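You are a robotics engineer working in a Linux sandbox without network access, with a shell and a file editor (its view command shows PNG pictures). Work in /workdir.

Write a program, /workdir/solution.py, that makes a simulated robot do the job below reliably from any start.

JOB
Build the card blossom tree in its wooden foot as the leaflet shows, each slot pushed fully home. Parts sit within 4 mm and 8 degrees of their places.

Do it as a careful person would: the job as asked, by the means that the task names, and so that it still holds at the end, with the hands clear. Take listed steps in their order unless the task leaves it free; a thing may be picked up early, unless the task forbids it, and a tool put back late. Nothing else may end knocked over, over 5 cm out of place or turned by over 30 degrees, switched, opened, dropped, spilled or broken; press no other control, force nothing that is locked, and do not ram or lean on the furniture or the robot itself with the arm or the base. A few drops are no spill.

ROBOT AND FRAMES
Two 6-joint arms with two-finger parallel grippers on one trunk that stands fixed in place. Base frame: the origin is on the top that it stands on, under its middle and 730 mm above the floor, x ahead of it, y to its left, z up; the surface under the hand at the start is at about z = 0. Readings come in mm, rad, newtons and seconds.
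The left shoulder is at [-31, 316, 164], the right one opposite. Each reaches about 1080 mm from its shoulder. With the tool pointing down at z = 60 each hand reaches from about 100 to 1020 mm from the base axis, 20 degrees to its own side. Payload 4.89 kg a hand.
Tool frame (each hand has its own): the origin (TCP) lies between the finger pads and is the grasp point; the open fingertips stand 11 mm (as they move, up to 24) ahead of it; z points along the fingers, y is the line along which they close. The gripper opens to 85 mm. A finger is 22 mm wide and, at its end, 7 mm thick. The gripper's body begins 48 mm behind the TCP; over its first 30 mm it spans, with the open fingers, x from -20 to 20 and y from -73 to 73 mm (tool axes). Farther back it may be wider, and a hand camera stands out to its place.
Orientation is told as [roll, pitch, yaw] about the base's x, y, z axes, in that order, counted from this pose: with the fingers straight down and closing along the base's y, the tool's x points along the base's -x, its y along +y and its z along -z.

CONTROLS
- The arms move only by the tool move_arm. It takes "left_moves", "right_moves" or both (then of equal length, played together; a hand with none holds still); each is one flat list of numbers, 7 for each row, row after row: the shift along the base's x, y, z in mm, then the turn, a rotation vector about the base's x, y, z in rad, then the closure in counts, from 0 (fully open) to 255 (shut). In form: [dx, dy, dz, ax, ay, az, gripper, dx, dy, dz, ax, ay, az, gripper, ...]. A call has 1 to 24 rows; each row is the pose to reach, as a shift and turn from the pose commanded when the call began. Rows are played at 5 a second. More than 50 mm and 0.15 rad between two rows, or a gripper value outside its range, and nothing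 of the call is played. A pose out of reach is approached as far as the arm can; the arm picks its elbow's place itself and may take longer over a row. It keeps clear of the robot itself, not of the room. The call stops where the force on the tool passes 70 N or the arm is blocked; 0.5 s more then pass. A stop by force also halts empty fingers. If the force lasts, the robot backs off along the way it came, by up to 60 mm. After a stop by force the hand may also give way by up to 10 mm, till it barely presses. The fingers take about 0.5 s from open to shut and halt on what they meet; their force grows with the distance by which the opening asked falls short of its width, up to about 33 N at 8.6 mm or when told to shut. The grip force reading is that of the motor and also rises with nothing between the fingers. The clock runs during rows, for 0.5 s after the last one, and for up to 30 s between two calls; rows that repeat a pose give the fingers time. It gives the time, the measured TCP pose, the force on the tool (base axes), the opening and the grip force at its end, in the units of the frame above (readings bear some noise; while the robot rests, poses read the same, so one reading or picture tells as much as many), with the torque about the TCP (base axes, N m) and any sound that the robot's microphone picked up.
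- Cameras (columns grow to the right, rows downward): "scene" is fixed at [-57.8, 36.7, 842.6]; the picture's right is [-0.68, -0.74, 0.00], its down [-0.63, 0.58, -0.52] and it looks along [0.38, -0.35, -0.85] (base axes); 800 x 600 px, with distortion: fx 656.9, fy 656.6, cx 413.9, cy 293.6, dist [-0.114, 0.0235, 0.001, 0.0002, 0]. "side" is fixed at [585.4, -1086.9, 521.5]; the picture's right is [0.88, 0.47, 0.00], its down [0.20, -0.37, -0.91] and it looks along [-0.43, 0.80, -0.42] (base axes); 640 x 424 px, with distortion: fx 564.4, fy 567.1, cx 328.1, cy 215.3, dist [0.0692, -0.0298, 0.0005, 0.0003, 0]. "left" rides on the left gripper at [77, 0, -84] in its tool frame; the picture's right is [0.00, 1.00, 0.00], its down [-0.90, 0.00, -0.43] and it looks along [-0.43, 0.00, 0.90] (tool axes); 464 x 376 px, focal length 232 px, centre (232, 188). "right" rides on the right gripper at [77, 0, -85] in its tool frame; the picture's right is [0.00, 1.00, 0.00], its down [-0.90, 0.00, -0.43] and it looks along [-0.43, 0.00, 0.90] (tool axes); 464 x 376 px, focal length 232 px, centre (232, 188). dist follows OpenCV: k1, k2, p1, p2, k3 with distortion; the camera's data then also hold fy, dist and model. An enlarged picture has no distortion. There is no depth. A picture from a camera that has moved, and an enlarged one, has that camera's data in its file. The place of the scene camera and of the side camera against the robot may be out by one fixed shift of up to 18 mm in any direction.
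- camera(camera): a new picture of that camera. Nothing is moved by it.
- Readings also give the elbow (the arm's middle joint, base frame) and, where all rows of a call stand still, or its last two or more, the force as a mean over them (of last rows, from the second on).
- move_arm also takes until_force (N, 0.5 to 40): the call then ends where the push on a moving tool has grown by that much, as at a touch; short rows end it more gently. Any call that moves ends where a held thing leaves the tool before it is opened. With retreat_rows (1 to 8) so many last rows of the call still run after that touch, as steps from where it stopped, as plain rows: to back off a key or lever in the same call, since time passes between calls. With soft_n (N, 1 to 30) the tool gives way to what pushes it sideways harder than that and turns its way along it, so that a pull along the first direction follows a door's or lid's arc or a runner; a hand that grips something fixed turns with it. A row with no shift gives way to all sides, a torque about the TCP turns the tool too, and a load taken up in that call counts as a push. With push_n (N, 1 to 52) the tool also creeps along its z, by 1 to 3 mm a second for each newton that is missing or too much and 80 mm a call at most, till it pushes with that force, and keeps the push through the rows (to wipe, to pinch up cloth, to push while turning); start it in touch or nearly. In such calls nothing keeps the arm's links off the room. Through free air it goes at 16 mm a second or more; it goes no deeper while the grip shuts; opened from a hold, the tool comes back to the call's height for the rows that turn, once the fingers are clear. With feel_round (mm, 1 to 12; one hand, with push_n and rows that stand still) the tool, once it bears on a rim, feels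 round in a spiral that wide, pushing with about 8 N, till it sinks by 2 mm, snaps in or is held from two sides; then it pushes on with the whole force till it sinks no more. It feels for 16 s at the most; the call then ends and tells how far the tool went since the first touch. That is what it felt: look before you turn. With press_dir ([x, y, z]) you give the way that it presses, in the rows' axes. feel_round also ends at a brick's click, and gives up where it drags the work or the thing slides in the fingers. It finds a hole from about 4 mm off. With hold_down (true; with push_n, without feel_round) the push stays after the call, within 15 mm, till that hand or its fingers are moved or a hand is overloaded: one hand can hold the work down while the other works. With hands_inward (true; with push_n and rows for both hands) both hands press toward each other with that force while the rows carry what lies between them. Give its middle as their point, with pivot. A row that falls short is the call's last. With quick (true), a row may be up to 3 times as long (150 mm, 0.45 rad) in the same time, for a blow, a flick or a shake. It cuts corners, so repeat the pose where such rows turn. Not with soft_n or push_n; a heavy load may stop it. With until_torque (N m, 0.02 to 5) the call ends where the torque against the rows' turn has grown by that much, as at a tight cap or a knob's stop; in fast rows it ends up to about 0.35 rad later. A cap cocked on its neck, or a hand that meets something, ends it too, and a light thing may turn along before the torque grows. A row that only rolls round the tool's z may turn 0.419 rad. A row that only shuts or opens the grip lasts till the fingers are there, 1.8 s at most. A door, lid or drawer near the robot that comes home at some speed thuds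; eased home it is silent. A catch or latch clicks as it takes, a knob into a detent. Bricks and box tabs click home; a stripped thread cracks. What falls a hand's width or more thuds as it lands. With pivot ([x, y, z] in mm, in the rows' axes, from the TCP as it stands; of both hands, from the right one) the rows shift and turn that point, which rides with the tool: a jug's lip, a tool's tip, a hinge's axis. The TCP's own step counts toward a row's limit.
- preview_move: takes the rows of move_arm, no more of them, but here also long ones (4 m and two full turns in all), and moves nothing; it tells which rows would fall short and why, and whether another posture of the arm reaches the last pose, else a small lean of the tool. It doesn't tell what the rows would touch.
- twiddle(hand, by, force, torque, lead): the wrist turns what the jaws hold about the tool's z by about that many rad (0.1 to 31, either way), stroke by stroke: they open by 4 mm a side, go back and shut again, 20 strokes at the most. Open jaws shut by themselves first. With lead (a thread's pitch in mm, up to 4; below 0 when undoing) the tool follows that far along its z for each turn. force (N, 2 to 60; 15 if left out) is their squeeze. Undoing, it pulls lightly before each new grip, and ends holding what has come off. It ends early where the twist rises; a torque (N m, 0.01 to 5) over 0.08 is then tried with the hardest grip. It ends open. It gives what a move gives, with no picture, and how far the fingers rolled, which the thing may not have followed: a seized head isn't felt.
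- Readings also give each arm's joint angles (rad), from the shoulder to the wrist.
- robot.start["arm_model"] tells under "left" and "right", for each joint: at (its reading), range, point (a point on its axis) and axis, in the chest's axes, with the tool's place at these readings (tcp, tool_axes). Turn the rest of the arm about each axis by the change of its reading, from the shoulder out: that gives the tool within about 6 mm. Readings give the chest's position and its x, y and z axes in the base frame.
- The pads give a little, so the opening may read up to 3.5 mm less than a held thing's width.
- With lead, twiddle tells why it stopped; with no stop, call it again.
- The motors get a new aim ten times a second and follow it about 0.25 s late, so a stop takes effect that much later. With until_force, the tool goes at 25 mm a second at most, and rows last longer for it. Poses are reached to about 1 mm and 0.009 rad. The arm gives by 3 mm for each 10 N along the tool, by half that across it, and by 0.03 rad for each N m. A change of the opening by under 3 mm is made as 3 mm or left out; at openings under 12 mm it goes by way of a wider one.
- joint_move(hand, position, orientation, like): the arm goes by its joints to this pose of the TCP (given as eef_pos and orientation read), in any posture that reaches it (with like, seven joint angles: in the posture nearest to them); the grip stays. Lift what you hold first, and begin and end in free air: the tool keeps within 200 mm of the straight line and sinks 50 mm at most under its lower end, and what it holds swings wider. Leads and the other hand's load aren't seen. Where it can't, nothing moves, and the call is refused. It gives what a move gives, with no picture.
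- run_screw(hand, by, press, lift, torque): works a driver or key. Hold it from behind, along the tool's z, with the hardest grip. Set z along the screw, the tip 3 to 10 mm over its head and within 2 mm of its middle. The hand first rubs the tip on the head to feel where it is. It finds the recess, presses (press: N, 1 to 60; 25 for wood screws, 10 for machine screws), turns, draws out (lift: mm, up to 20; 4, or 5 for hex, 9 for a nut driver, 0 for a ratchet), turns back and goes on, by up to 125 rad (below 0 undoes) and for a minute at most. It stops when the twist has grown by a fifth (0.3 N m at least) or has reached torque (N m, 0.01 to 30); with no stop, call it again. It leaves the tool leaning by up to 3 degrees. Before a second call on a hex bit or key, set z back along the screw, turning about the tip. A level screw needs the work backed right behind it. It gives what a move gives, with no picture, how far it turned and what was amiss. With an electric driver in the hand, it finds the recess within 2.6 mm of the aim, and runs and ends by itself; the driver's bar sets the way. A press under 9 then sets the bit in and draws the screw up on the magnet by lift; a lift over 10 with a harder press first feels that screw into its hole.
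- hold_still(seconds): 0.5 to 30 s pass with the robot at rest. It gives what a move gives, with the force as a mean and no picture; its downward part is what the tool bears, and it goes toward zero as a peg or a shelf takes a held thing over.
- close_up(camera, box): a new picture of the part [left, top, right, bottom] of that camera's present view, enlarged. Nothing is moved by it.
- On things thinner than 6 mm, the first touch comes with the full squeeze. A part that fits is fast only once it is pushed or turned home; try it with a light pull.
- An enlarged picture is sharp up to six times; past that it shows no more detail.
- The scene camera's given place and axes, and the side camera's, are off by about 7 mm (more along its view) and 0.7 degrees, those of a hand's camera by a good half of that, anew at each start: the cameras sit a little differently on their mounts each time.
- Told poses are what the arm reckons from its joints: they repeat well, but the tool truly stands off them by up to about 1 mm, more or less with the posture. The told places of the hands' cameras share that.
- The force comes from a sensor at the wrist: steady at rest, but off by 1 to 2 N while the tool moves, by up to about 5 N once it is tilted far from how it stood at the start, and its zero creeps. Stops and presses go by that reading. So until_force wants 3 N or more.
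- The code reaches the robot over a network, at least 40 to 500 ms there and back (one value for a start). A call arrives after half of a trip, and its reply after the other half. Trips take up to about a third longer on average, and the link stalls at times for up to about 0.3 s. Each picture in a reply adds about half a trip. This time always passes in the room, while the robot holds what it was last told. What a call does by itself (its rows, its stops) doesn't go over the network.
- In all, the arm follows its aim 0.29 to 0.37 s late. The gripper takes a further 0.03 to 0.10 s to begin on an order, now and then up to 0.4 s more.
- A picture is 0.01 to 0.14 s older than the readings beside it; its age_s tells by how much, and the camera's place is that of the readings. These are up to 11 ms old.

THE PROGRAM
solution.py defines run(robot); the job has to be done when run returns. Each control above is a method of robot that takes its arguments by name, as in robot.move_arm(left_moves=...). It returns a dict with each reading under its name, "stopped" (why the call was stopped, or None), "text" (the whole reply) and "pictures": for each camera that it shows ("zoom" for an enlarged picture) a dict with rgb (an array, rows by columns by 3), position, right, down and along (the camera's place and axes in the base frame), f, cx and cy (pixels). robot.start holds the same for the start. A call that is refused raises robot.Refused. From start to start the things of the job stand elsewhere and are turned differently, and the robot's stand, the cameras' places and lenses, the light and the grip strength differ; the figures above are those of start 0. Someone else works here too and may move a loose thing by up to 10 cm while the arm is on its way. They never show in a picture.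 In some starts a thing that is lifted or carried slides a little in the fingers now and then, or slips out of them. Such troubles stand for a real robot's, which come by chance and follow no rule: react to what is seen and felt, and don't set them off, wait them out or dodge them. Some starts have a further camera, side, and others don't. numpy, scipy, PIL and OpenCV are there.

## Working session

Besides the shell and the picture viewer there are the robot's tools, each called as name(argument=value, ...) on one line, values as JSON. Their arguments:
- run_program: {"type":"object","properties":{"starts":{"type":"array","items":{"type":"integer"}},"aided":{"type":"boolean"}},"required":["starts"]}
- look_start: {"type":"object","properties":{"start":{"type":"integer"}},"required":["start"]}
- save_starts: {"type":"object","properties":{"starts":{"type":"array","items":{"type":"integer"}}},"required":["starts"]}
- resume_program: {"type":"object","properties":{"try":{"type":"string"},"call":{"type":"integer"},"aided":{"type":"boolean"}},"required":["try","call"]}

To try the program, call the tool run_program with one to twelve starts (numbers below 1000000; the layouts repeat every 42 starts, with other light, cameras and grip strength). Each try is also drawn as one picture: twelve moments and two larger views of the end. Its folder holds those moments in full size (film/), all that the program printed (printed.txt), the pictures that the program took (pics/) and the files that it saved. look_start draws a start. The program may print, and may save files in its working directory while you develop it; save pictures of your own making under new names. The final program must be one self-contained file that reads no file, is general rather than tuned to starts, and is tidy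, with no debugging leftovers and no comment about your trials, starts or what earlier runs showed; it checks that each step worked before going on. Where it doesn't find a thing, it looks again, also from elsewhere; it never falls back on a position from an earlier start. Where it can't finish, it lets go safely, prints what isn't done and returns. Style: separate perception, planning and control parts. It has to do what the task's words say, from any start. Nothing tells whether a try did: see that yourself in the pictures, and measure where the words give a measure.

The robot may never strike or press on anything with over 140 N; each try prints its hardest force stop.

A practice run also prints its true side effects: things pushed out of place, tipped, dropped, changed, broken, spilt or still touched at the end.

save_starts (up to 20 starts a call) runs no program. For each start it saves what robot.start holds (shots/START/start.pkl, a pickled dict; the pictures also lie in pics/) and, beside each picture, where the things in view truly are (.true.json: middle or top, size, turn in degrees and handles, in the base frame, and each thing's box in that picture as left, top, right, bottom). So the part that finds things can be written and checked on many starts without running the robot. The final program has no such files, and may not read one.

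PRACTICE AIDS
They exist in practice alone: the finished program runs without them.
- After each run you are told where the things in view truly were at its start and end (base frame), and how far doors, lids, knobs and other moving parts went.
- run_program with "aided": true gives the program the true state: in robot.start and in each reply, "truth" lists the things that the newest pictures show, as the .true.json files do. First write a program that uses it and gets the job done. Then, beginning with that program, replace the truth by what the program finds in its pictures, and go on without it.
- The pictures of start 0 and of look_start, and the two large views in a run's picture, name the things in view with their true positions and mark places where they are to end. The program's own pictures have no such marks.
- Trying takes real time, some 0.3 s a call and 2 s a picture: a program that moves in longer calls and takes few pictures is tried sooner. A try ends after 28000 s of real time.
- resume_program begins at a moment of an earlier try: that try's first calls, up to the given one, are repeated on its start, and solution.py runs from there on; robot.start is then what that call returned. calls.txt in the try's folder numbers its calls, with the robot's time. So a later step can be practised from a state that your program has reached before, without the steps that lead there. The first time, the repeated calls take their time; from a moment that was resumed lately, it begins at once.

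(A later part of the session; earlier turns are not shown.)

```bash
cd /workdir; cat dev/src/55_sight.py dev/src/70_control.py
```

```text
# ======================================================================================
# Perception: finding the things
# ======================================================================================

TABLE_AREA = ((-20, -760), (520, 330))
FALLING_AREA = ((-20, -760), (560, 330))
LEAFLET_AREA = ((420, -520, -0.45), (680, 100, 0.45))
NEARBY = np.array([130.0, 130.0, 0.8])
FROM_AFAR, FROM_NEAR = (6, 4, 2.5, 1.5, 0.8, 0.4), (2.5, 1.5, 0.8, 0.4)
GOOD_SCORE, SURE_SCORE, FOUND_SCORE, LEAST_SCORE = 0.6, 0.5, 0.42, 0.3
PLACES_AROUND = [(0, 0), (5, 0), (-5, 0), (0, 5), (0, -5)]
UPPER_MIDDLE = np.array([77, 0, 387, 251])
IN_FINGERS = np.array([10.0, 0.3, 10.0, 0.003, 0.2, 0.003])
IN_SEAT = np.array([1.0, 1.0, 4.0, 0.04, 0.04, 0.02])
PLACE_TOLERANCE, TURN_TOLERANCE = 4.0, np.radians(8)


def unpacked_kit():
    """All things with the parts that they hold at first, far off the table until they are found."""
    away = pose((-5000, 0, 0))
    things = {root: Thing(root, away, seat=away) for root in ROOTS}
    for index, card in enumerate(CARDS):
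        things[card] = Thing(card, away @ stand_seat(index), "stand", seat=stand_seat(index))
    for rack, count in RACKS.items():
        for index in range(count):
            seat = rack_seat(rack, index)
            things[f"disc {index + 1} of {rack}"] = Thing("disc", away @ seat, rack, seat=seat)
    return things


def vacant(things, root, places):
    """Those places at which no other thing stands."""
    centres = np.c_[places[:, :2], np.full(len(places), 15.0)]
    gaps = [SHAPES[other].distance(apply(inverse(things[other].pose), centres)) for other in ROOTS if other != root]
    return places[np.min(gaps, axis=0) > 25]


def tint(fit, name):
    """How red and how yellow a card or disc looks in the pictures of a fit."""
    thing, samples = fit.things[name], [np.zeros((1, 3))]
    for index, picture in enumerate(fit.pictures):
        camera = fit.camera(index)
        facing = unit(apply(inverse(thing.pose), camera[:3, 3]))[1]
        points = apply(thing.pose, thing.shape.face() + (0, np.sign(facing) * CARD_THICKNESS / 2, 0))
        points = points[picture.unhidden(camera, fit.things, name, points) & (abs(facing) > 0.2)]
        columns, rows = np.round(picture.project(camera, points, points)[0]).astype(int).T
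        samples.append(picture.colours[rows, columns])
    return np.median(np.concatenate(samples), axis=0)[1:]


def coloured(fit):
    """The things of a fit, with the discs sorted into the colours that the tips take."""
    tints = {name: tint(fit, name) for name, thing in fit.things.items() if thing.kind == "disc"}
    yellow = max(tints, key=lambda name: tints[name][1] - 0.4 * tints[name][0])
    order = sorted(set(tints) - {yellow}, key=lambda name: -tints[name][0]) + [yellow]
    return {**fit.things, **{name: replace(fit.things[name], colour=tip.colour) for name, tip in zip(order, TIPS)}}


class Sight:
    """Takes pictures with the hands' cameras, and tells from them where things are."""

    def __init__(self, robot):
        self.robot = robot
        self.mounts = {hand: np.eye(4) for hand in HANDS}
        self.calibrated = set()

    def picture(self, scene, hand, box=None):
        if box is None:
            return Picture(self.robot.camera(camera=hand)["pictures"][hand], hand, scene)
        return Picture(self.robot.close_up(camera=hand, box=box.tolist())["pictures"]["zoom"], hand, scene)

    def picture_of(self, scene, hand, names):
        """A picture that is enlarged to these things."""
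        points = np.concatenate([apply(scene.pose_of(name), scene.things[name].shape.edges.points) for name in names])
        local = apply(inverse(scene.tool(hand) @ CAMERA_MOUNT), points)
        shares = local[:, :2] / np.maximum(local[:, 2:], 30) * CAMERA_FOCAL / CAMERA_SIZE + 0.5
        low, high = np.clip(shares.min(0) - 0.04, 0, 1), np.clip(shares.max(0) + 0.04, 0, 1)
        half = max((high - low).max() / 2, 0.1)
        middle = np.clip((low + high) / 2, half, 1 - half)
        box = np.r_[(middle - half) * CAMERA_SIZE, (middle + half) * CAMERA_SIZE]
        return self.picture(scene, hand, box if half < 0.47 else None)

    def fit(self, things, names, pictures, spreads):
        hand = pictures[0].hand
        play = {name: play_of(things[name]) for name in names}
        mount_play = np.full(6, FIRM) if hand in self.calibrated else MOUNT_ERROR
        return Fit(things, play, pictures, self.mounts[hand], mount_play).run(spreads)

    def search(self, scene, root, pictures, low, high):
        """The best fit of a thing and its parts between two bounds (x, y, yaw)."""
        things, group = scene.posed_things(), scene.group(root)
        views = [(picture, picture.told @ self.mounts[picture.hand]) for picture in pictures]
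        places = likely_places(views, telling_edges(things, group), vacant(things, root, grid_of_places(low, high)))
        fits = [self.fit(moved_things(things, root, level_pose(*place)), group, pictures, FROM_AFAR[:-1])
                for place in places]
        return max(fits, key=lambda fit: fit.score(group))

    def find_anywhere(self, scene, root, pictures):
        """The scene with a thing found anywhere on the table, or None."""
        period = np.pi / 2 if root == "foot" else np.pi
        first_yaw = yaw_of(scene.things[root].pose) - period / 2
        bounds = LEAFLET_AREA if root == "leaflet" else np.c_[TABLE_AREA, (first_yaw, first_yaw + period)]
        fit, group = self.search(scene, root, pictures, *bounds), scene.group(root)
        if fit.score(group) < FOUND_SCORE:
            return None
        green_is_short = root == "stand" and not scene.known and tint(fit, "tall")[0] > tint(fit, "short")[0]
        return scene.found_at(root, fit.things[root].pose @ level_pose(0, 0, np.pi * green_is_short))

    def fallen_discs(self, scene, name, pictures, earlier_pictures):
        """The poses on the open table at which these pictures show something new like a disc, the likeliest first."""
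        edges, fits = SHAPES["disc"].edges, []
        rim = np.random.default_rng(0).permutation(np.flatnonzero(edges.creases))
        views = [(picture, picture.told @ self.mounts[picture.hand]) for picture in pictures]
        for picture, camera in views:
            picture.discount(camera, scene.posed_things().values(), earlier_pictures)
        for attitude, yaws in ((LYING, (0, 0.1)), (STANDING, (0, np.pi))):
            places = grid_of_places(*np.c_[FALLING_AREA, yaws])
            spheres = np.c_[places[:, :2], np.tile((15.0, 12.0), (len(places), 1))]
            places = places[np.minimum(scene.thing_gaps(spheres, [name]), scene.room_gaps(spheres)) > 0]
            outline = apply(attitude, edges.points[rim]), edges.tangents[rim] @ attitude[:3, :3].T
            for place in likely_places(views, outline, places):
                things = scene.seated(name, None, level_pose(*place) @ attitude).posed_things()
                fits.append(self.fit(things, [name], pictures, FROM_AFAR[1:-1]))
        fits.sort(key=lambda fit: -fit.score([name]))
        self.dbg = [(round(float(fit.score([name])), 2), fit.things[name].pose[:3, 3].round().tolist(), round(fit.shown[name])) for fit in fits]
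        return [fit.things[name].pose for fit in fits if fit.score([name]) > FOUND_SCORE]

    def fallen_pose(self, scene, hand, name):
        """The exact pose of a fallen disc, with the slot of one that lies flat; None if it proves to be no disc."""
        pictures, things = [self.picture_of(scene, hand, [name])], scene.posed_things()
        rough = self.fit(things, [name], pictures, FROM_AFAR[:3]).things[name].pose
        fits = [self.fit(moved_things(things, name, rough @ pose(turn=(0, turn, 0))), [name], pictures, FROM_NEAR)
                for turn in (np.arange(24) * np.pi / 12 if things[name].lying else [0])]
        best = max(fits, key=lambda fit: fit.score([name]))
        return best.things[name].pose if best.score([name]) > FOUND_SCORE else None

    def calibrate(self, scene, hand, pictures):
        """Finds how a camera sits on its hand, and with that the exact places and the colours of the things."""
        fit = self.fit(scene.posed_things(), [name for name in scene.things if name != "leaflet"], pictures, FROM_AFAR)
        self.mounts[hand] = fit.mount
        self.calibrated.add(hand)
        plain = any(thing.kind == "disc" and thing.colour is None for thing in scene.things.values())
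        return replace(scene, things=coloured(fit) if plain else fit.things)

    def glance(self, scene, hand):
        """The scene with those things found anew that a wide picture shows to have left their places."""
        pictures = [self.picture(scene, hand)]
        for root in ROOTS:
            group, frame = scene.group(root), scene.things[root].pose
            fit = self.fit(scene.posed_things(), group, pictures, FROM_NEAR[:-1])
            if fit.shown[root] > 60 and fit.score(group) < SURE_SCORE:
                middle = np.r_[frame[:2, 3], yaw_of(frame)]
                other = self.search(scene, root, pictures, middle - NEARBY, middle + NEARBY)
                if other.score(group) > max(fit.score(group) + 0.1, FOUND_SCORE):
                    scene = scene.found_at(root, other.things[root].pose)
        return scene

    def look(self, scene, hand, root):
        """A fit of a thing and its parts to an enlarged picture.

        A poor fit is begun again from places around. A card that is seen edge-on also matches
        one thickness aside, so other leans are tried as well.
        """
        group = scene.group(root)
        pictures = [self.picture_of(scene, hand, group)]
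        best = self.fit(scene.posed_things(), group, pictures, FROM_NEAR)
        for x, y in PLACES_AROUND if best.score(group) < GOOD_SCORE else ():
            things = moved_things(scene.posed_things(), root, shifted(scene.things[root].pose, (x, y, 0)))
            best = max(best, self.fit(things, group, pictures, FROM_AFAR[1:]), key=lambda fit: fit.score(group))
        for card, lean in itertools.product([card for card in CARDS if card in group], (0.02, -0.02)):
            leaning = moved_things(best.things, card, best.things[card].pose @ pose(turn=(lean, 0, 0)))
            best = max(best, self.fit(leaning, group, pictures, FROM_NEAR[1:]), key=lambda fit: fit.score(group))
        return best

    def held_pose(self, scene, viewer, part, root):
        """The pose of a part that may have slid in the other hand's fingers, measured against a thing; or None."""
        things, group = scene.posed_things(), scene.group(root)
        pictures = [self.picture_of(scene, viewer, group + [part]), self.picture_of(scene, viewer, [part])]
        steady = {name: 0.3 * play_of(things[name]) if name != root else np.full(6, FIRM) for name in group}
        mount = Fit(things, steady, pictures[:1], self.mounts[viewer], 0.4 * MOUNT_ERROR).run(FROM_NEAR).mount
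        edges = things[part].shape.edges
        plane = things[part].pose @ pose(things[part].shape.centre) @ FACE_UP
        into = inverse(plane) @ things[part].pose
        order = np.random.default_rng(0).permutation(np.flatnonzero(edges.creases))
        outline = apply(into, edges.points[order]), edges.tangents[order] @ into[:3, :3].T
        views = [(pictures[0], inverse(plane) @ pictures[0].told @ mount)]
        places = likely_places(views, outline, grid_of_places((-36, -36, -0.52), (37, 37, 0.53)))
        fits = []
        for x, y, turn in [(0, 0, 0)] + [(x, y, turn + more) for x, y, turn in places for more in (0, -0.25, 0.25)]:
            slid = {**things, part: replace(things[part], pose=plane @ level_pose(x, y, turn) @ into)}
            fits.append(Fit(slid, {part: IN_FINGERS}, pictures, mount).run(FROM_NEAR))
        best = max(fits, key=lambda fit: fit.score([part]))
        return best.things[part].pose if best.score([part]) > LEAST_SCORE else None

    def badly_seated(self, scene, pictures):
        """The parts of the tree that these pictures show off their seats, or not at all."""
        parts = [name for name in scene.group("foot") if name != "foot"]
        play = {"foot": ON_TABLE, **dict.fromkeys(parts, IN_SEAT)}
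        fit = Fit(scene.posed_things(), play, pictures, self.mounts[pictures[0].hand]).run(FROM_AFAR[1:])

        def sits_well(name):
            thing = fit.things[name]
            distance, angle = gap(thing.pose, fit.things[thing.on].pose @ thing.seat)
            return fit.support[name] > LEAST_SCORE and distance < PLACE_TOLERANCE and angle < TURN_TOLERANCE

        return [name for name in parts if not sits_well(name)]


# ======================================================================================
# Control: arms and grippers
# ======================================================================================

FULL_OPENING = 85.0
LEAST_HELD_WIDTH = 1.0
SLOW_ZONE = 28.0
OVERTRAVEL = 4.0


class Slipped(Trouble):
    """The part is no longer between the fingers."""


class Blocked(Trouble):
    """An arm cannot do its work in the posture that it is in."""


class Bumped(Blocked):
    """An arm met something where the way should have been free."""


class Arms:
    """Moves the arms and grippers, and keeps the latest readings."""

    def __init__(self, robot):
        self.robot = robot
        self.reading = robot.start
        self.closure = dict.fromkeys(HANDS, 0)
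        self.holding = dict.fromkeys(HANDS, False)

    def tool(self, hand):
        turn = Rotation.from_euler("xyz", self.reading[f"{hand}_orientation"]).as_rotvec()
        return pose(self.reading[f"{hand}_eef_pos"], turn) @ TOOL_DOWN

    def joints(self, hand):
        return inverse_kinematics(hand, self.tool(hand))[0][0]

    def width(self, hand):
        return self.reading[f"{hand}_width"]

    def height(self, hand):
        return self.reading[f"{hand}_eef_pos"][2]

    def leaning(self):
        return "leant on" in self.reading["text"]

    def check_grips(self):
        for hand in HANDS:
            if self.holding[hand] and self.width(hand) < LEAST_HELD_WIDTH:
                self.holding[hand] = False
                raise Slipped(f"the part slipped out of the {hand} hand")

    def pause(self):
        """Lets the arms come to rest."""
        self.reading = self.robot.hold_still(seconds=0.5)
        self.check_grips()

    def send(self, control, hand, rows, **options):
        moves = np.c_[rows, np.full(len(rows), self.closure[hand])].ravel().tolist()
        try:
            return control(**{f"{hand}_moves": moves}, **options)
        except self.robot.Refused as refusal:
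            raise Trouble(f"a move was refused: {refusal}") from refusal

    def rows_through(self, hand, tools):
        origin = self.tool(hand)
        return [np.r_[tool[:3, 3] - origin[:3, 3], turn_between(origin, tool)] for tool in tools]

    def out_of_reach(self, hand, tools):
        """Those of these poses that the robot says its arm would fall short of."""
        text = self.send(self.robot.preview_move, hand, self.rows_through(hand, tools))["text"]
        listed = re.search(r"fall short: row (\d+(, \d+)*)", text)
        return [tools[int(row) - 1] for row in listed.group(1).split(",")] if listed else []

    def play(self, hand, rows, until_force=None):
        """Plays rows of a shift and a turn in one call. Tells whether it ended early at a touch."""
        aim = self.tool(hand)[:3, 3] + rows[-1][:3]
        guard = {"until_force": until_force} if until_force else {}
        was_leaning = self.leaning()
        self.reading = self.send(self.robot.move_arm, hand, rows, **guard)
        self.check_grips()
        stopped = self.reading["stopped"]
        if stopped and guard and "as much as was asked" in stopped:
            return True
        if stopped:
            raise Bumped(f"the {hand} arm was stopped: {stopped}")
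        if self.leaning() and not was_leaning:
            raise Bumped(f"the {hand} arm touched something")
        if np.linalg.norm(self.tool(hand)[:3, 3] - aim) > 20:
            raise Blocked(f"the {hand} arm fell short of its aim")
        return False

    def follow(self, hand, tools, until_force=None):
        """Moves the tool through these poses in one call."""
        return self.play(hand, self.rows_through(hand, tools), until_force)

    def slide(self, hand, target, stride, until_force=None):
        """Moves the tool to a pose in a straight line."""
        origin = self.tool(hand)
        distance, angle = gap(origin, target)
        count = int(max(distance, 200 * angle) / stride) + 1
        tools = [blend(origin, target, (row + 1) / count) for row in range(count)]
        return any(self.follow(hand, tools[first:first + ROWS_PER_CALL], until_force)
                   for first in range(0, count, ROWS_PER_CALL))

    def shift(self, hand, way, stride, until_force=None):
        """Shifts the tool and leaves its aim alone in all other respects, so that an exact alignment is kept."""
        count = int(np.linalg.norm(way) / stride) + 1
        calls = np.array_split(np.tile(np.r_[way, 0, 0, 0] / count, (count, 1)), (count - 1) // ROWS_PER_CALL + 1)
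        return any(self.play(hand, np.cumsum(steps, axis=0), until_force) for steps in calls)

    def go_to_height(self, hand, height, stride, until_force=None):
        return self.shift(hand, (height - self.height(hand)) * UP, stride, until_force)

    def push_down(self, hand, home, force):
        """Lowers the tool a little past a height, or until it is stopped twice at the same place."""
        if not self.go_to_height(hand, home + SLOW_ZONE, 3.0, force):
            self.go_to_height(hand, home - OVERTRAVEL, 1.45, force)
        stop = np.inf
        while home + 1.5 < self.height(hand) < stop - 1.5:
            stop = self.height(hand)
            self.shift(hand, 3 * UP, 3.0)
            self.go_to_height(hand, home - OVERTRAVEL, 1.45, force)

    def align(self, hand, target, point):
        """Brings the tool to a pose close by, and a point of its frame as exactly over its place as the motors allow."""
        self.slide(hand, target, 5.0)
        for _ in range(4):
            self.pause()
            error = (apply(target, point) - apply(self.tool(hand), point)) * (1, 1, 0)
            if np.linalg.norm(error) < 0.6:
                break
            self.shift(hand, error, 5.0)
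        distance, angle = gap(self.tool(hand), target)
        if distance > 4 or angle > 0.025:
            raise Blocked(f"the {hand} arm cannot line its hand up")

    def open(self, hand, opening):
        self.holding[hand] = False
        closure = round(255 * (1 - opening / FULL_OPENING))
        if closure != self.closure[hand]:
            self.closure[hand] = closure
            self.play(hand, np.zeros((2, 6)))

    def release(self, hand):
        """Opens the fingers a little wider than what they may hold."""
        self.open(hand, PINCH_OPENING if self.width(hand) > DISC_RADIUS else WORK_OPENING)

    def grip(self, hand, width=CARD_THICKNESS):
        """Shuts the fingers. Tells whether they hold something of this width."""
        self.open(hand, 0.0)
        self.pause()
        self.holding[hand] = max(width - 4, LEAST_HELD_WIDTH) < self.width(hand) < width + 1.5
        return self.holding[hand]
```

```bash
cd /workdir; cat dev/x_log.py dev/x_pinch.py dev/x_drop.py; cat dev/mock_drop.py
```

```text
# ---------------- development logging ----------------
import pickle, time, sys, traceback
LOG=[]; MOVES=[]; SUM=[]; JOB=[]
def callers(n=6):
    f=sys._getframe(2); names=[]
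    while f and len(names)<n:
        if not f.f_code.co_name.startswith(('<','x_')): names.append(f.f_code.co_name)
        f=f.f_back
    return names
def dump_scene(scene):
    return dict(things={n:(t.kind,t.pose,t.on,t.colour,t.seat) for n,t in scene.things.items()},arms={h:(a.joints,a.opening,a.part,a.hold) for h,a in scene.arms.items()})
class Spy:
    def __init__(s,robot): s.r=robot; s.start=robot.start; s.Refused=robot.Refused; s.last=robot.start; s.n=0
    def __getattr__(s,k):
        def x_call(**kw):
            s.n+=1; s.last=r=getattr(s.r,k)(**kw)
            if k in('move_arm','hold_still'):
                MOVES.append(dict(n=s.n,kind=k,kw={a:(np.round(b[-7:],2).tolist(),len(b)//7) if a.endswith('moves') else b for a,b in kw.items()},by=callers(),
                    r={a:b for a,b in r.items() if a not in('pictures','text')},text=[l for l in r.get('text','').split('\n') if not l.startswith(('left','right','chest','clock'))]))
            return r
        return x_call
_picture=Sight.picture
def x_picture(self,scene,hand,box=None):
    p=_picture(self,scene,hand,box)
    LOG.append(dict(n=self.robot.n,hand=hand,by=callers(),truth=self.robot.last.get('truth'),mount=self.mounts[hand],**dump_scene(scene))); return p
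Sight.picture=x_picture
_look=Sight.look
def x_look(self,scene,hand,root):
    f=_look(self,scene,hand,root); LOG[-1].update(root=root,score=f.score(scene.group(root)),support=f.support,shown=f.shown,fit={n:f.things[n].pose for n in f.play}); return f
Sight.look=x_look
_held=Sight.held_pose
def x_held(self,scene,viewer,part,root):
    p=_held(self,scene,viewer,part,root); print('  held',part,None if p is None else (twist_of(inverse(scene.pose_of(part))@p)*[1,1,1,57,57,57]).round(1)); return p
Sight.held_pose=x_held
_push=Arms.push_down
def x_push(self,hand,home,force):
    n=self.robot.n; _push(self,hand,home,force); SUM.append(f"{hand[0]}{self.height(hand)-home:.1f}"+'*'*((self.robot.n-n-2)//2))
Arms.push_down=x_push
_bad=Sight.badly_seated
def x_bad(self,scene,pictures):
    r=_bad(self,scene,pictures); SUM.append(f'[{len(pictures)} views {r}]'); return r
Sight.badly_seated=x_bad
_perform=Job.perform
def x_perform(self,step):
    try: _perform(self,step)
    except Trouble: print(f"  at call {self.arms.robot.n} {type(step).__name__} {step.hand} {step.part}"); raise
    if isinstance(step,Drag): SUM.append('drag:'+self.table.root(step.part))
    if isinstance(step,Place) and SUM[-1][0]!='[': SUM[-1]+=f"/{LOG[-1].get('support',{}).get(step.part,9):.1f}"
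Job.perform=x_perform
_init=Job.__init__
def x_init(self,robot): _init(self,robot); JOB.append(self)
Job.__init__=x_init
_run=run
def run(robot):
    t=time.time(); spy=Spy(robot)
    try: _run(spy)
    except Exception: print(traceback.format_exc()[-900:])
    finally:
        pickle.dump(LOG,open('log.pkl','wb')); pickle.dump(MOVES,open('moves.pkl','wb'))
        print(*SUM); print('min score',round(min([e['score'] for e in LOG if 'score' in e] or [0]),2),'calls',spy.n,'real',round(time.time()-t),'clock',JOB[0].arms.reading['clock'])


# ---------------- development: rim pinch test ----------------
def x_build(self):
    for hand in HANDS:
        self.arms.shift(hand, 150 * UP, 30.0); self.arms.open(hand, WORK_OPENING)
    self.get_ready()
    name='disc 3 of rack5'; home=self.table.things[name]; self.planned=self.scene
    step=cheapest_carry(self.scene,[self.scene],['left'],name)[1][0]; self.perform(step)
    hand=step.hand; rack=self.table.things['rack5'].pose
    spot=[s for s in open_spots(self.scene) if 200<s[0]<420 and -300<s[1]<-100][0]
    tools=roomy_poses(self.scene,hand,[level_pose(*spot,yaw,60)@pose(turn=(0.75,0,0))@inverse(self.table.arms[hand].hold) for yaw in np.arange(12)*np.pi/6])
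    self.go_to(hand,tools[0]); self.arms.open(hand,WORK_OPENING)
    self.table=self.table.seated(name,home.on,home.seat); self.rise(hand)
    self.seek(name); print('call',self.arms.robot.n,self.table.things[name].lying)
    pickle.dump((dump_scene(self.scene),self.sight.mounts),open('state.pkl','wb'))
    self.planned=self.scene
    steps=cheapest_carry(self.scene,[self.scene.seated(name,home.on,home.seat)],HANDS,name)[1]
    print([(type(s).__name__,s.hand) for s in steps])
    for step in steps[:-1]: self.perform(step); print(type(step).__name__,'done',self.arms.robot.n)
    self.measure_hold(steps[-1].hand,'rack5')
    self.perform(steps[-1])
Job.build=x_build
Job.inspect=lambda self:None
_grip=Arms.grip
def x_grip(self,hand,width=CARD_THICKNESS):
    z=self.height(hand); f=self.reading[hand+'_contact_force']; r=_grip(self,hand,width)
    print('  grip z',z,f,'->',self.height(hand),self.reading[hand+'_contact_force'],self.width(hand),self.reading[hand+'_grip_force'])
    return r
Arms.grip=x_grip
Job.shortcomings=lambda self:[]


# ---------------- development: let discs fall on purpose ----------------
DROPS=[]
_place=Job.place
def x_place(self,step):
    if step.part not in CARDS and step.part not in DROPS and len(DROPS)<N_DROPS:
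        DROPS.append(step.part); hand=step.hand; rng=np.random.default_rng(int(abs(self.table.things['foot'].pose[0,3]))+len(DROPS))
        tools=free_spots(self.scene,hand)
        for tool in self.visit(hand,shifted(tools[rng.integers(min(len(tools),DROP_CHOICE))],np.array([[0,0,40.]]))):
            self.arms.closure[hand]=200; self.arms.play(hand,np.zeros((3,6))); self.arms.closure[hand]=255; self.arms.play(hand,np.zeros((3,6)))
    if len(DROPS)>=N_DROPS and step.part not in DROPS: raise Stuck('enough')
    _place(self,step)
Job.place=x_place
N_DROPS,DROP_CHOICE=2,20
_grip=Arms.grip
def x_grip(self,hand,width=CARD_THICKNESS):
    z=self.height(hand); f=self.reading[hand+'_contact_force']; r=_grip(self,hand,width)
    if width>10: print('  pinch z',z,f,'->',self.height(hand),self.reading[hand+'_contact_force'],self.width(hand),self.reading[hand+'_grip_force'])
    return r
Arms.grip=x_grip
_ly=Sight.lying_disc
def x_ly(self,scene,hand,name):
    r=_ly(self,scene,hand,name); print('  lying',hand,scene.things[name].pose[:2,3].round(),None if r is None else (r[:2,3].round(1),round(np.degrees(yaw_of(r))))); return r
Sight.lying_disc=x_ly
"""Mock run in which one disc falls at a chosen place."""
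from mock import *
import traceback,io,contextlib
class Drop(Mock):
    lying=None; fell=False; rim=None; empty=None
    def move_arm(m,left_moves=None,right_moves=None,until_force=None):
        S=m.S; h='left' if left_moves else 'right'; by=[f.f_code.co_name for f,_ in traceback.walk_stack(None)]
        was=m.w[h]; r=Mock.move_arm(m,left_moves,right_moves,until_force); shut=(left_moves or right_moves)[-1]==255; stopped=None
        if 'place' in by and 'travel' in by and not m.fell and m.job.table.arms[h].part not in S.CARDS+(None,):
            m.count+=1
            if m.count>=m.when:
                m.fell=True; m.part=m.job.table.arms[h].part; m.empty=h; sc=m.job.scene; rng=m.rng
                for _ in range(100):
                    p=m.T[h][:2,3]+rng.normal(0,60,2); sp=np.array([[[*p,2,25]]])
                    if sc.thing_gaps(sp).min()>0 and S.sphere_gaps(sp,sc.arm_spheres('right')).min()>0 and S.sphere_gaps(sp,S.MAST_SPHERES).min()>0: break
                m.lying=S.level_pose(*p,rng.random()*6.28)@(S.LYING if rng.random()<.8 else S.STANDING); print('fell',p.round(),round(sc.thing_gaps(sp).min()))
        if shut and was>10:
            f=[f for f,_ in traceback.walk_stack(None) if f.f_code.co_name=='perform'][0]; part=f.f_locals['step'].part
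            m.empty=h if 'take_hold' in by and m.lying is not None and part==m.part and not m.job.table.things[part].fallen else None
            if 'pinch' in by: m.rim=h; m.lying=None
        if not shut and m.rim==h: m.rim=None
        if shut and m.empty==h: m.w[h]=0
        if shut and m.rim==h: m.w[h]=49
        if until_force and ('pinch' in by or 'sweep' in by):
            tips=S.placed_spheres(m.T[h][None],S.hand_spheres(m.w[h]))[0]; low=(tips[:,2]-tips[:,3]).min()+.5-(3 if 'sweep' in by else 0)
            if low<-.1: m.T[h][2,3]-=low; stopped='as much as was asked'
        return m.read(stopped)
def go2(S,s,k):
    m=Drop(S,s); m.rng=np.random.default_rng(s*100+k); m.count=0; m.when=m.rng.integers(1,20); perfect(S,m)
    S.Sight.fallen_discs=lambda s,sc,n,p,q:[m.lying] if m.lying is not None else []
    S.Sight.fallen_pose=lambda s,sc,h,n:sc.things[n].pose
    t=time.time(); o=io.StringIO()
    with contextlib.redirect_stdout(o):
        try: S.run(m)
        except Exception as e: print('EXC',traceback.format_exc()[-700:])
    L=o.getvalue().strip().split('\n')
    print(s,k,'calls',m.calls,'real',round(time.time()-t),m.worst.round(),[l[-100:] for l in L if not l.startswith('calib') and 'slipped' not in l and 'missed' not in l][:8],flush=True)
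if __name__=='__main__':
    S=load_src()
    for a in sys.argv[1:]: go2(S,*map(int,(a+'.0').split('.')[:2]))
```

```bash
cd /workdir/dev; sed -i '/self.dbg = /d' src/55_sight.py; export OMP_NUM_THREADS=1 OPENBLAS_NUM_THREADS=1
(timeout 550 python mock_drop.py 13.0 13.1 2.0 5.0 7.0 9.0 > /tmp/md1.txt 2>&1 &) ; timeout 550 python mock_drop.py 0.0 1.0 3.0 4.0 6.0 8.0 > /tmp/md2.txt 2>&1; sleep 5; cat /tmp/md1.txt /tmp/md2.txt
```

```text
13 0 calls 477 real 21 [ 8. 19. 51.] ['fell [127. -68.] 17', 'The tree is built.']
13 1 calls 459 real 30 [24.  7. 49.] ['fell [ 276. -166.] 24', 'The tree is built.']
/workdir/dev/mock_drop.py:8: UserWarning: Gimbal lock detected. Setting third angle to zero since it is not possible to uniquely determine all angles.
  was=m.w[h]; r=Mock.move_arm(m,left_moves,right_moves,until_force); shut=(left_moves or right_moves)[-1]==255; stopped=None
/tmp/_src.py:1970: UserWarning: Gimbal lock detected. Setting third angle to zero since it is not possible to uniquely determine all angles.
  return control(**{f"{hand}_moves": moves}, **options)
/tmp/_src.py:1964: UserWarning: Gimbal lock detected. Setting third angle to zero since it is not possible to uniquely determine all angles.
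  self.reading = self.robot.hold_still(seconds=0.5)
2 0 calls 493 real 32 [16. 15. 43.] ['fell [ 342. -251.] 31', 'The tree is built.']
5 0 calls 397 real 20 [22. 19. 47.] ['The tree is built.']
7 0 calls 472 real 23 [22. 13. 23.] ['fell [ 444. -192.] 0', 'The tree is built.']
9 0 calls 489 real 23 [23. 19. 46.] ['fell [ 263. -245.] 28', 'The tree is built.']
0 0 calls 420 real 26 [12. 19. 37.] ['The tree is built.']
1 0 calls 442 real 20 [18. 18. 49.] ['fell [ 393. -191.] 20', 'The tree is built.']
3 0 calls 175 real 117 [22. 23. 55.] ['fell [ 210. -391.] 25', 'Stopping: there is no way to go on.', 'ite disc; a tip of the tall card lacks its white disc; a tip of the tall card lacks its yellow disc.']
4 0 calls 393 real 18 [34. 18. 45.] ['The tree is built.']
6 0 calls 272 real 38 [23. 20. 52.] ['fell [ 402. -266.] 8', 'Stopping: there is no way to go on.', 'ite disc; a tip of the tall card lacks its white disc; a tip of the tall card lacks its yellow disc.']
/workdir/dev/mock_drop.py:8: UserWarning: Gimbal lock detected. Setting third angle to zero since it is not possible to uniquely determine all angles.
  was=m.w[h]; r=Mock.move_arm(m,left_moves,right_moves,until_force); shut=(left_moves or right_moves)[-1]==255; stopped=None
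/tmp/_src.py:1970: UserWarning: Gimbal lock detected. Setting third angle to zero since it is not possible to uniquely determine all angles.
  return control(**{f"{hand}_moves": moves}, **options)
/tmp/_src.py:1964: UserWarning: Gimbal lock detected. Setting third angle to zero since it is not possible to uniquely determine all angles.
  self.reading = self.robot.hold_still(seconds=0.5)
8 0 calls 469 real 48 [17. 18. 37.] ['fell [ 426. -289.] 38', 'The tree is built.']
```

```bash
cd /workdir; cat dev/src/40_scene.py dev/src/60_paths.py
```

```text
# ======================================================================================
# What the program knows about the table, and how much room that leaves
# ======================================================================================

WALL_X = 700.0
CLUTTER_HEIGHT = 146.0
UNSEEN_HEIGHT = 270.0
FAR = 60.0
OWN_ARM_MARGIN, OWN_PEDESTAL_MARGIN = 29.0, 16.0
ROOTS = ("foot", "stand", "rack5", "rack4", "leaflet")


@dataclass(frozen=True)
class Thing:
    """A thing on the table, in a hand, or on another thing.

    seat is its due pose in the frame of what it rests on; on the table, that is its home.
    """
    kind: str
    pose: np.ndarray
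    on: str = None
    colour: str = None
    seat: np.ndarray = None

    @property
    def shape(self):
        return SHAPES[self.kind]

    @property
    def fallen(self):
        return self.kind == "disc" and self.on is None

    @property
    def lying(self):
        return self.fallen and abs(self.pose[2, 1]) > 0.5


@dataclass(frozen=True)
class ArmState:
    """Joints and opening of an arm; what it holds, and that part's pose in the tool frame.

    barred lists joint angles at which the arm was stopped; plans keep away from them.
    """
    joints: np.ndarray
    opening: float = 85.0
    part: str = None
    hold: np.ndarray = None
    barred: tuple = ()


def moved_things(things, name, new_pose):
    """The things with one of them at a new pose; all that rests on it goes along."""
    change = new_pose @ inverse(things[name].pose)
    things = {**things, name: replace(things[name], pose=new_pose)}
    for other in [other for other, thing in things.items() if thing.on == name]:
        things = moved_things(things, other, change @ things[other].pose)
    return things


def sphere_gaps(a, b):
    """For each sphere of a (n, m, 4), the gap to the nearest sphere of b ((n,) k, 4)."""
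    centres = np.swapaxes(b[..., :3], -1, -2)
    squares = (a[..., :3] ** 2).sum(-1)[..., None] + (centres ** 2).sum(-2)[..., None, :] - 2 * a[..., :3] @ centres
    return (np.sqrt(np.maximum(squares, 0)) - b[..., None, :, 3]).min(-1) - a[..., 3]


def placed_spheres(tools, spheres):
    centres = spheres[:, :3] @ np.swapaxes(tools[:, :3, :3], 1, 2) + tools[:, None, :3, 3]
    return np.concatenate([centres, np.broadcast_to(spheres[:, 3:], centres.shape[:2] + (1,))], axis=-1)


@dataclass(frozen=True, eq=False)
class Scene:
    """Things by name, the state of both arms, and whether all things on the table have been found.

    least_room is the gap that plans leave to an arm's links, its gripper and its load.
    Changes give a new scene, so plans can look ahead.
    """
    things: dict
    arms: dict
    known: bool = True
    least_room: tuple = (8.0, 2.0, 2.0)

    def with_thing(self, name, thing):
        return replace(self, things={**self.things, name: thing})

    def with_arm(self, hand, **changes):
        return replace(self, arms={**self.arms, hand: replace(self.arms[hand], **changes)})

    def barring(self, hand, *joints):
        return self.with_arm(hand, barred=self.arms[hand].barred + joints)

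    def moved(self, name, new_pose):
        return replace(self, things=moved_things(self.things, name, new_pose))

    def found_at(self, name, place):
        """The scene with a thing found at a new place on the table; its home goes along."""
        thing = self.things[name]
        return self.with_thing(name, replace(thing, seat=place @ inverse(thing.pose) @ thing.seat)).moved(name, place)

    def without(self, name):
        return replace(self, things={key: thing for key, thing in self.things.items() if key != name})

    def taken(self, hand, name, hold):
        scene = self.with_thing(name, replace(self.things[name], on=hand))
        return scene.with_arm(hand, part=name, hold=hold, opening=CARD_THICKNESS)

    def seated(self, name, on, seat):
        """The scene with a part in a seat, which is a pose in the frame of what it rests on; None is the table."""
        thing = self.things[name]
        scene = self.with_thing(name, replace(thing, pose=self.things[on].pose @ seat if on else seat, on=on, seat=seat))
        return scene.with_arm(thing.on, part=None, hold=None) if thing.on in HANDS else scene

    def root(self, name):
        """The thing on the table that carries this one."""
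        on = self.things[name].on
        return self.root(on) if on in self.things else name

    def group(self, name):
        """A thing on the table and all that it carries."""
        return [other for other in self.things if self.root(other) == name]

    def tool(self, hand):
        return forward_kinematics(hand, self.arms[hand].joints)[0]

    def pose_of(self, name):
        thing = self.things[name]
        return self.tool(thing.on) @ self.arms[thing.on].hold if thing.on in HANDS else thing.pose

    def posed_things(self):
        """The things, with those in a hand at the poses that the hands give them."""
        return {name: replace(thing, pose=self.pose_of(name)) for name, thing in self.things.items()}

    def arm_spheres(self, hand, shell_only=False):
        """Spheres around an arm and its gripper as they stand, and around its pedestal."""
        arm = self.arms[hand]
        links = link_spheres(hand, arm.joints)[0]
        return np.concatenate([links if shell_only else padded(links), pedestal_spheres(hand),
                               placed_spheres(self.tool(hand)[None], hand_spheres(arm.opening))[0]])

    def room_gaps(self, spheres):
        """Gaps to the table, the wall, and the space beside the racks where other things stand."""
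        x, y, z, radius = np.moveaxis(spheres, -1, 0)
        gaps = np.minimum(z, WALL_X - x)
        if not self.known:
            near_base = np.hypot(x - ARM_BASE[0], np.abs(y) + ARM_BASE[1]) < 270
            gaps = np.minimum(gaps, z - np.where(near_base, 0, UNSEEN_HEIGHT))
        last_rack = max(apply(self.things[rack].pose, SHAPES[rack].footprint)[:, 1].max() for rack in RACKS)
        beside = np.maximum(last_rack + 15 - y, 300 - x)
        gaps = np.minimum(gaps, np.maximum(beside, z - CLUTTER_HEIGHT))
        behind = np.maximum(np.maximum(470 + 0.6 * z - x, z - 270), -y)
        return np.minimum(gaps, behind) - radius

    def thing_gaps(self, spheres, skip=()):
        gaps = np.full(spheres.shape[:-1], FAR)
        for name, thing in self.things.items():
            if name in skip:
                continue
            frame, shape = self.pose_of(name), thing.shape
            offsets = spheres[..., :3] - apply(frame, shape.centre)
            near = (offsets ** 2).sum(-1) < (shape.radius + spheres[..., 3] + FAR) ** 2
            if near.any():
                local = offsets[near] @ frame[:3, :3] + shape.centre
                gaps[near] = np.minimum(gaps[near], shape.distance(local) - spheres[near][:, 3])
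        return gaps

    def clearances(self, hand, joints, touching=(), alone=False):
        """Smallest gaps of an arm's links, its gripper and its load, for each row of joints.

        The load may touch the things named in touching. With alone, the other arm is
        taken to be out of the way.
        """
        arm, other = self.arms[hand], self.arms[OTHER[hand]]
        joints = np.atleast_2d(joints)
        tools = forward_kinematics(hand, joints)
        shell = link_spheres(hand, joints)
        links = padded(shell)
        gripper = placed_spheres(tools, hand_spheres(arm.opening))
        skip = {arm.part, other.part} if alone else {arm.part}
        other_arm = pedestal_spheres(OTHER[hand]) if alone else self.arm_spheres(OTHER[hand])

        def outside(spheres, ignored):
            return self.thing_gaps(spheres, ignored), self.room_gaps(spheres), sphere_gaps(spheres, other_arm)

        def least(*gaps):
            return np.min([column.min(1) for column in gaps], axis=0)

        link_gaps = least(*outside(links, skip), sphere_gaps(shell, MAST_SPHERES),
                          sphere_gaps(shell[:, LOWER_LINKS], TRUNK_SPHERES) + 6,
                          sphere_gaps(shell[:, NECK_LINKS], links[:, UPPER_LINKS]) + 8,
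                          sphere_gaps(shell[:, NECK_LINKS], pedestal_spheres(hand)) + 8)
        gripper_gaps = least(*outside(gripper, skip), sphere_gaps(gripper, RESERVED_SPHERES),
                             sphere_gaps(gripper, shell[:, MAIN_LINKS]) - OWN_ARM_MARGIN,
                             sphere_gaps(gripper, pedestal_spheres(hand)) - OWN_PEDESTAL_MARGIN)
        if not arm.part:
            return link_gaps, gripper_gaps, np.full(len(joints), FAR)
        load = placed_spheres(tools @ arm.hold, self.things[arm.part].shape.spheres())
        return link_gaps, gripper_gaps, least(*outside(load, skip | set(touching)), sphere_gaps(load, links[:, :39]),
                                              sphere_gaps(load, np.r_[MAST_SPHERES, pedestal_spheres(hand)]))


# ======================================================================================
# Planning: paths through free air
# ======================================================================================

TRAVEL_ROOM = 22.0
LOAD_ROOM = 40.0
ROUTE_ROOM = np.array([[TRAVEL_ROOM], [TRAVEL_ROOM], [LOAD_ROOM]])
BARRED_REACH = 70.0
ROWS_PER_CALL = 23
JOINT_LEVERS = np.array([600.0, 700.0, 600.0, 400.0, 300.0, 150.0])


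def joint_distance(a, b):
    """Roughly how far the hand travels between two sets of joint angles."""
    return np.linalg.norm((a - b) * JOINT_LEVERS, axis=-1)


def joint_line(a, b, step):
    return np.linspace(a, b, int(joint_distance(a, b) / step) + 2)


def bar_gaps(arm, joints):
    """How far each row of joints lies from the nearest barred posture, up to BARRED_REACH."""
    return joint_distance(joints[:, None], np.reshape(arm.barred, (-1, 6))).min(1, initial=BARRED_REACH)


def held_parts(scene):
    return [arm.part for arm in scene.arms.values() if arm.part]


def shoulder_gaps(scene, hand, headings):
    """Gaps between the things on the table and the shoulder of an upright arm that swings round."""
    joints = np.c_[headings, np.tile(REST[1:], (len(headings), 1))]
    return scene.thing_gaps(padded(link_spheres(hand, joints))[:, UPPER_LINKS], held_parts(scene)).min(1)


def find_route(scene, hand, goal):
    """Joint angles of the corners of a free path to the goal, or None."""
    arm = scene.arms[hand]
    ends = np.array([arm.joints, goal])
    end_tools = forward_kinematics(hand, ends)
    end_gaps = np.array(scene.clearances(hand, ends)) - 1
    if end_gaps[:, 1].min() < 0:
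        return None
    end_gaps[0] = np.minimum(end_gaps[0], shoulder_gaps(scene, hand, np.linspace(*ends[:, 0], 60)).min() - 1)
    least_heading = JOINT_LOW[0] if scene.known else ends[:, 0].min() - 0.01

    def free(joints, room):
        """The room asked for grows from what there is at both ends; a load gets more, as it may have slid."""
        tcp = forward_kinematics(hand, joints)[:, None, :3, 3]
        growth = np.array([0, 0.06, 0.06])[:, None, None] * np.linalg.norm(tcp - end_tools[:, :3, 3], axis=-1)
        wanted = np.minimum((end_gaps[:, None, :] + growth).min(-1), room)
        roomy = (np.array(scene.clearances(hand, joints)) >= wanted).all(0)
        from_ends = joint_distance(joints[:, None], ends)
        roomy &= bar_gaps(arm, joints) + 1 >= (bar_gaps(arm, ends) + 0.3 * from_ends).min(1, initial=BARRED_REACH)
        return roomy & (well_posed(joints) | (from_ends[:, 0] < 30)) & (joints[:, 0] >= least_heading)

    raised = [shifted(tool, np.outer((50, 120, 220, 350), UP)) for tool in end_tools]
    raised, reached = inverse_kinematics(hand, np.concatenate(raised))
    drawn_in = [np.r_[end[0], REST[1:5], end[5]] for end in ends]
    helpers = np.concatenate([raised[reached], drawn_in])
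    random = np.random.default_rng(0)
    nodes, verdicts = ends, {}
    for spread, share in ((0.15, 1.0), (0.3, 1.0), (0.5, 0.7), (0.7, 0.45)):
        nodes = np.concatenate([nodes, helpers[free(helpers, share * ROUTE_ROOM)]])
        route = shortest_route(nodes, verdicts, lambda a, b: free(joint_line(a, b, 14.0), share * ROUTE_ROOM).all())
        if route is not None:
            return route
        verdicts = {edge: True for edge, verdict in verdicts.items() if verdict}
        helpers = nodes[random.integers(len(nodes), size=30)] + random.normal(0, spread, (30, 6))
    return None


def shortest_route(nodes, verdicts, passable):
    """Shortest way from node 0 to node 1. Only edges of promising routes are checked."""
    lengths = joint_distance(nodes[:, None], nodes) + 100
    for _ in range(150):
        for (a, b), verdict in verdicts.items():
            if not verdict:
                lengths[a, b] = lengths[b, a] = np.inf
        distances, previous = dijkstra(lengths, indices=1, return_predecessors=True)
        if np.isinf(distances[0]):
            return None
        route = [0]
        while route[-1] != 1:
            route.append(previous[route[-1]])
        for edge in zip(route, route[1:]):
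            if edge not in verdicts:
                verdicts[edge] = passable(nodes[edge[0]], nodes[edge[1]])
            if not verdicts[edge]:
                break
        else:
            return nodes[route]
    return None


def route_legs(scene, hand, route):
    """A route as legs of tool poses at even times: slower where it is tight, and eased at both ends."""
    for a, b in zip(route, route[1:]):
        joints = joint_line(a, b, 10.0)
        tools = forward_kinematics(hand, joints)
        stride = np.clip(1.6 * np.min(scene.clearances(hand, joints)[1:], axis=0), 18, 46)[1:]
        shifts, turns = np.array([gap(*pair) for pair in zip(tools, tools[1:])]).T
        swings = np.abs(joints[1] - joints[0]).max()
        times = np.r_[0, np.cumsum(np.maximum(np.maximum(shifts / stride, turns / 0.125), swings / 0.15))]
        legs = int(times[-1] / (ROWS_PER_CALL - 3)) + 1
        count = int(times[-1] / legs) + 3
        speeds = np.minimum(1, 0.36 * np.minimum(np.arange(count) + 1, count - np.arange(count)))
        for leg in range(legs):
            moments = (leg + np.cumsum(speeds) / speeds.sum()) * times[-1] / legs
            shares = np.interp(moments, times, np.linspace(0, 1, len(times)))
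            yield forward_kinematics(hand, a + np.outer(shares, b - a))


@functools.lru_cache(maxsize=None)
def lowest_heading(scene, hand):
    """How far an arm can swing outward from rest before its shoulder meets something."""
    headings = np.linspace(REST[0], JOINT_LOW[0], 120)
    blocked = shoulder_gaps(scene, hand, headings) < scene.least_room[0]
    return headings[np.argmax(blocked)] if blocked.any() else JOINT_LOW[0]


def postures(scene, hand, tools):
    """Joint angles for these tool poses, and which of them the arm can get to."""
    joints, reached = inverse_kinematics(hand, tools)
    reached &= bar_gaps(scene.arms[hand], joints) >= BARRED_REACH
    return joints, reached & (joints[:, 0] > lowest_heading(scene, hand))


def roomy_poses(scene, hand, tools):
    """Those of these tool poses at which a hand can stand with room around it."""
    joints, good = postures(scene, hand, tools)
    if good.any():
        links, *others = scene.clearances(hand, joints[good])
        good[good] = (links > scene.least_room[0] + 2) & (np.min(others, axis=0) > TRAVEL_ROOM)
    return np.reshape(tools, (-1, 4, 4))[good]


# ======================================================================================
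# Planning: where to look from
# ======================================================================================

CLEAR_OF_FINGERS = 0.3
SURVEY_ROUNDS = [
    [((290, 60, 0), 520, -0.3, 0.1), ((320, -150, 0), 560, -0.5, 0.25), ((280, -480, 0), 630, -1.8, 0.58),
     ((260, -150, 0), 580, -2.7, 0.2)],
    [((250, 120, 0), 500, 1.6, 0.3), ((480, -220, 0), 560, -0.6, 0.45), ((250, -520, 0), 640, -1.5, 0.62),
     ((150, -150, 0), 520, 3.0, 0.4)]]


def viewing_tool(target, distance, azimuth, slope):
    """Tool pose whose camera sees the target, clear of the fingers, along an azimuth and a slope from straight down."""
    camera = level_pose(target[0], target[1], azimuth, target[2]) @ pose(turn=(0, -slope, 0))
    camera = camera @ np.array([[0, 1, 0, 0], [1, 0, 0, 0], [0, 0, -1, distance], [0, 0, 0, 1]])
    return camera @ pose(turn=(-CLEAR_OF_FINGERS, 0, 0)) @ inverse(CAMERA_MOUNT)


def views_around(scene, hand, target, distances, slope):
    """Tool poses that see the target from up to six sides, at the first of the distances that leaves room."""
    views = []
    for side, azimuth in enumerate(np.radians(np.arange(-150, 151, 60))):
        choices = [viewing_tool(target, distance, azimuth + aside, slope)
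                   for aside in (0, 0.35, -0.35) for distance in distances[side % len(distances)]]
        views += list(roomy_poses(scene, hand, choices)[:1])
    return sorted(views, key=lambda tool: inverse_kinematics(hand, tool)[0][0, 5])


def in_view(tools, points):
    """Whether points lie well within the picture of the hand's camera; one of the two may be many."""
    cameras = tools @ CAMERA_MOUNT
    local = ((points - cameras[..., :3, 3])[:, None, :] @ cameras[..., :3, :3])[:, 0]
    return (np.abs(local[:, :2]) * CAMERA_FOCAL < 0.42 * CAMERA_SIZE * local[:, 2:]).all(1)


def share_seen(scene, viewer, tool, points, target):
    """The share of these points that a hand's camera sees from a tool pose, past the robot and all things but one."""
    robot = np.concatenate([scene.arm_spheres(OTHER[viewer], shell_only=True), pedestal_spheres(viewer), MAST_SPHERES])
    eye = (tool @ CAMERA_MOUNT)[:3, 3]
    hidden = ~in_view(tool, points) | spheres_hide(robot, eye, points)
    for name, thing in scene.things.items():
        if name != target and thing.on not in HANDS:
            hidden |= thing.shape.hides(apply(inverse(thing.pose), eye), apply(inverse(thing.pose), points), 1.0)
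    return 1 - hidden.mean()


def views_of_fallen(scene, viewer, name):
    """Tool poses that see a fallen disc, the best first."""
    thing = scene.things[name]
    outline = apply(thing.pose, thing.shape.spheres()[:, :3])
    views = [view for slope in (0.2, 0.6) for view in views_around(scene, viewer, thing.pose[:3, 3], [(240, 330, 420)], slope)]
    return sorted(views, key=lambda tool: -share_seen(scene, viewer, tool, outline, name))


def views_of_load(scene, viewer, root):
    """Tool poses that see the face of the part in the other hand and a thing beneath it, the best first."""
    part = scene.arms[OTHER[viewer]].part
    frame, shape, base = scene.pose_of(part), scene.things[part].shape, scene.things[root]
    centre, outline = apply(frame, shape.centre), apply(frame, shape.spheres()[:, :3])
    corners = apply(base.pose, base.shape.footprint + (2 * base.shape.half[2] + 2) * UP)

    def merit(tool):
        way = (tool @ CAMERA_MOUNT)[:3, 3] - centre
        seen = share_seen(scene, viewer, tool, outline, part) * (0.6 + 0.4 * share_seen(scene, viewer, tool, corners, part))
        return abs(unit(way) @ frame[:3, 1]) * seen - np.linalg.norm(way) / 5000

    choices = [viewing_tool(0.6 * centre + 0.4 * base.pose[:3, 3], *view) for view in
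               itertools.product((300, 400, 520), np.arange(18) * np.pi / 9, (0.6, 0.8, 1.0))]
    rated = sorted(((merit(tool), tool) for tool in roomy_poses(scene, viewer, choices)), key=lambda pair: -pair[0])
    return [tool for value, tool in rated if value > 0.15]


def showing_poses(scene, hand, root):
    """Roomy tool poses, high over a thing, at which the other hand can see the part that this one holds."""
    arm = scene.arms[hand]
    x, y = scene.things[root].pose[:2, 3]
    turns = yaw_of(scene.pose_of(arm.part)) + np.array([0, 1, -1, 2, -2]) * np.pi / 4
    places = itertools.product(turns, (300, 380), (0, 130, -130), (0, 100))
    tools = [level_pose(x + ahead, y + aside, yaw, z) @ inverse(arm.hold) for yaw, z, aside, ahead in places]
    for tool in roomy_poses(scene, hand, tools)[::2]:
        if views_of_load(scene.with_arm(hand, joints=inverse_kinematics(hand, tool)[0][0]), OTHER[hand], root):
            yield tool
```

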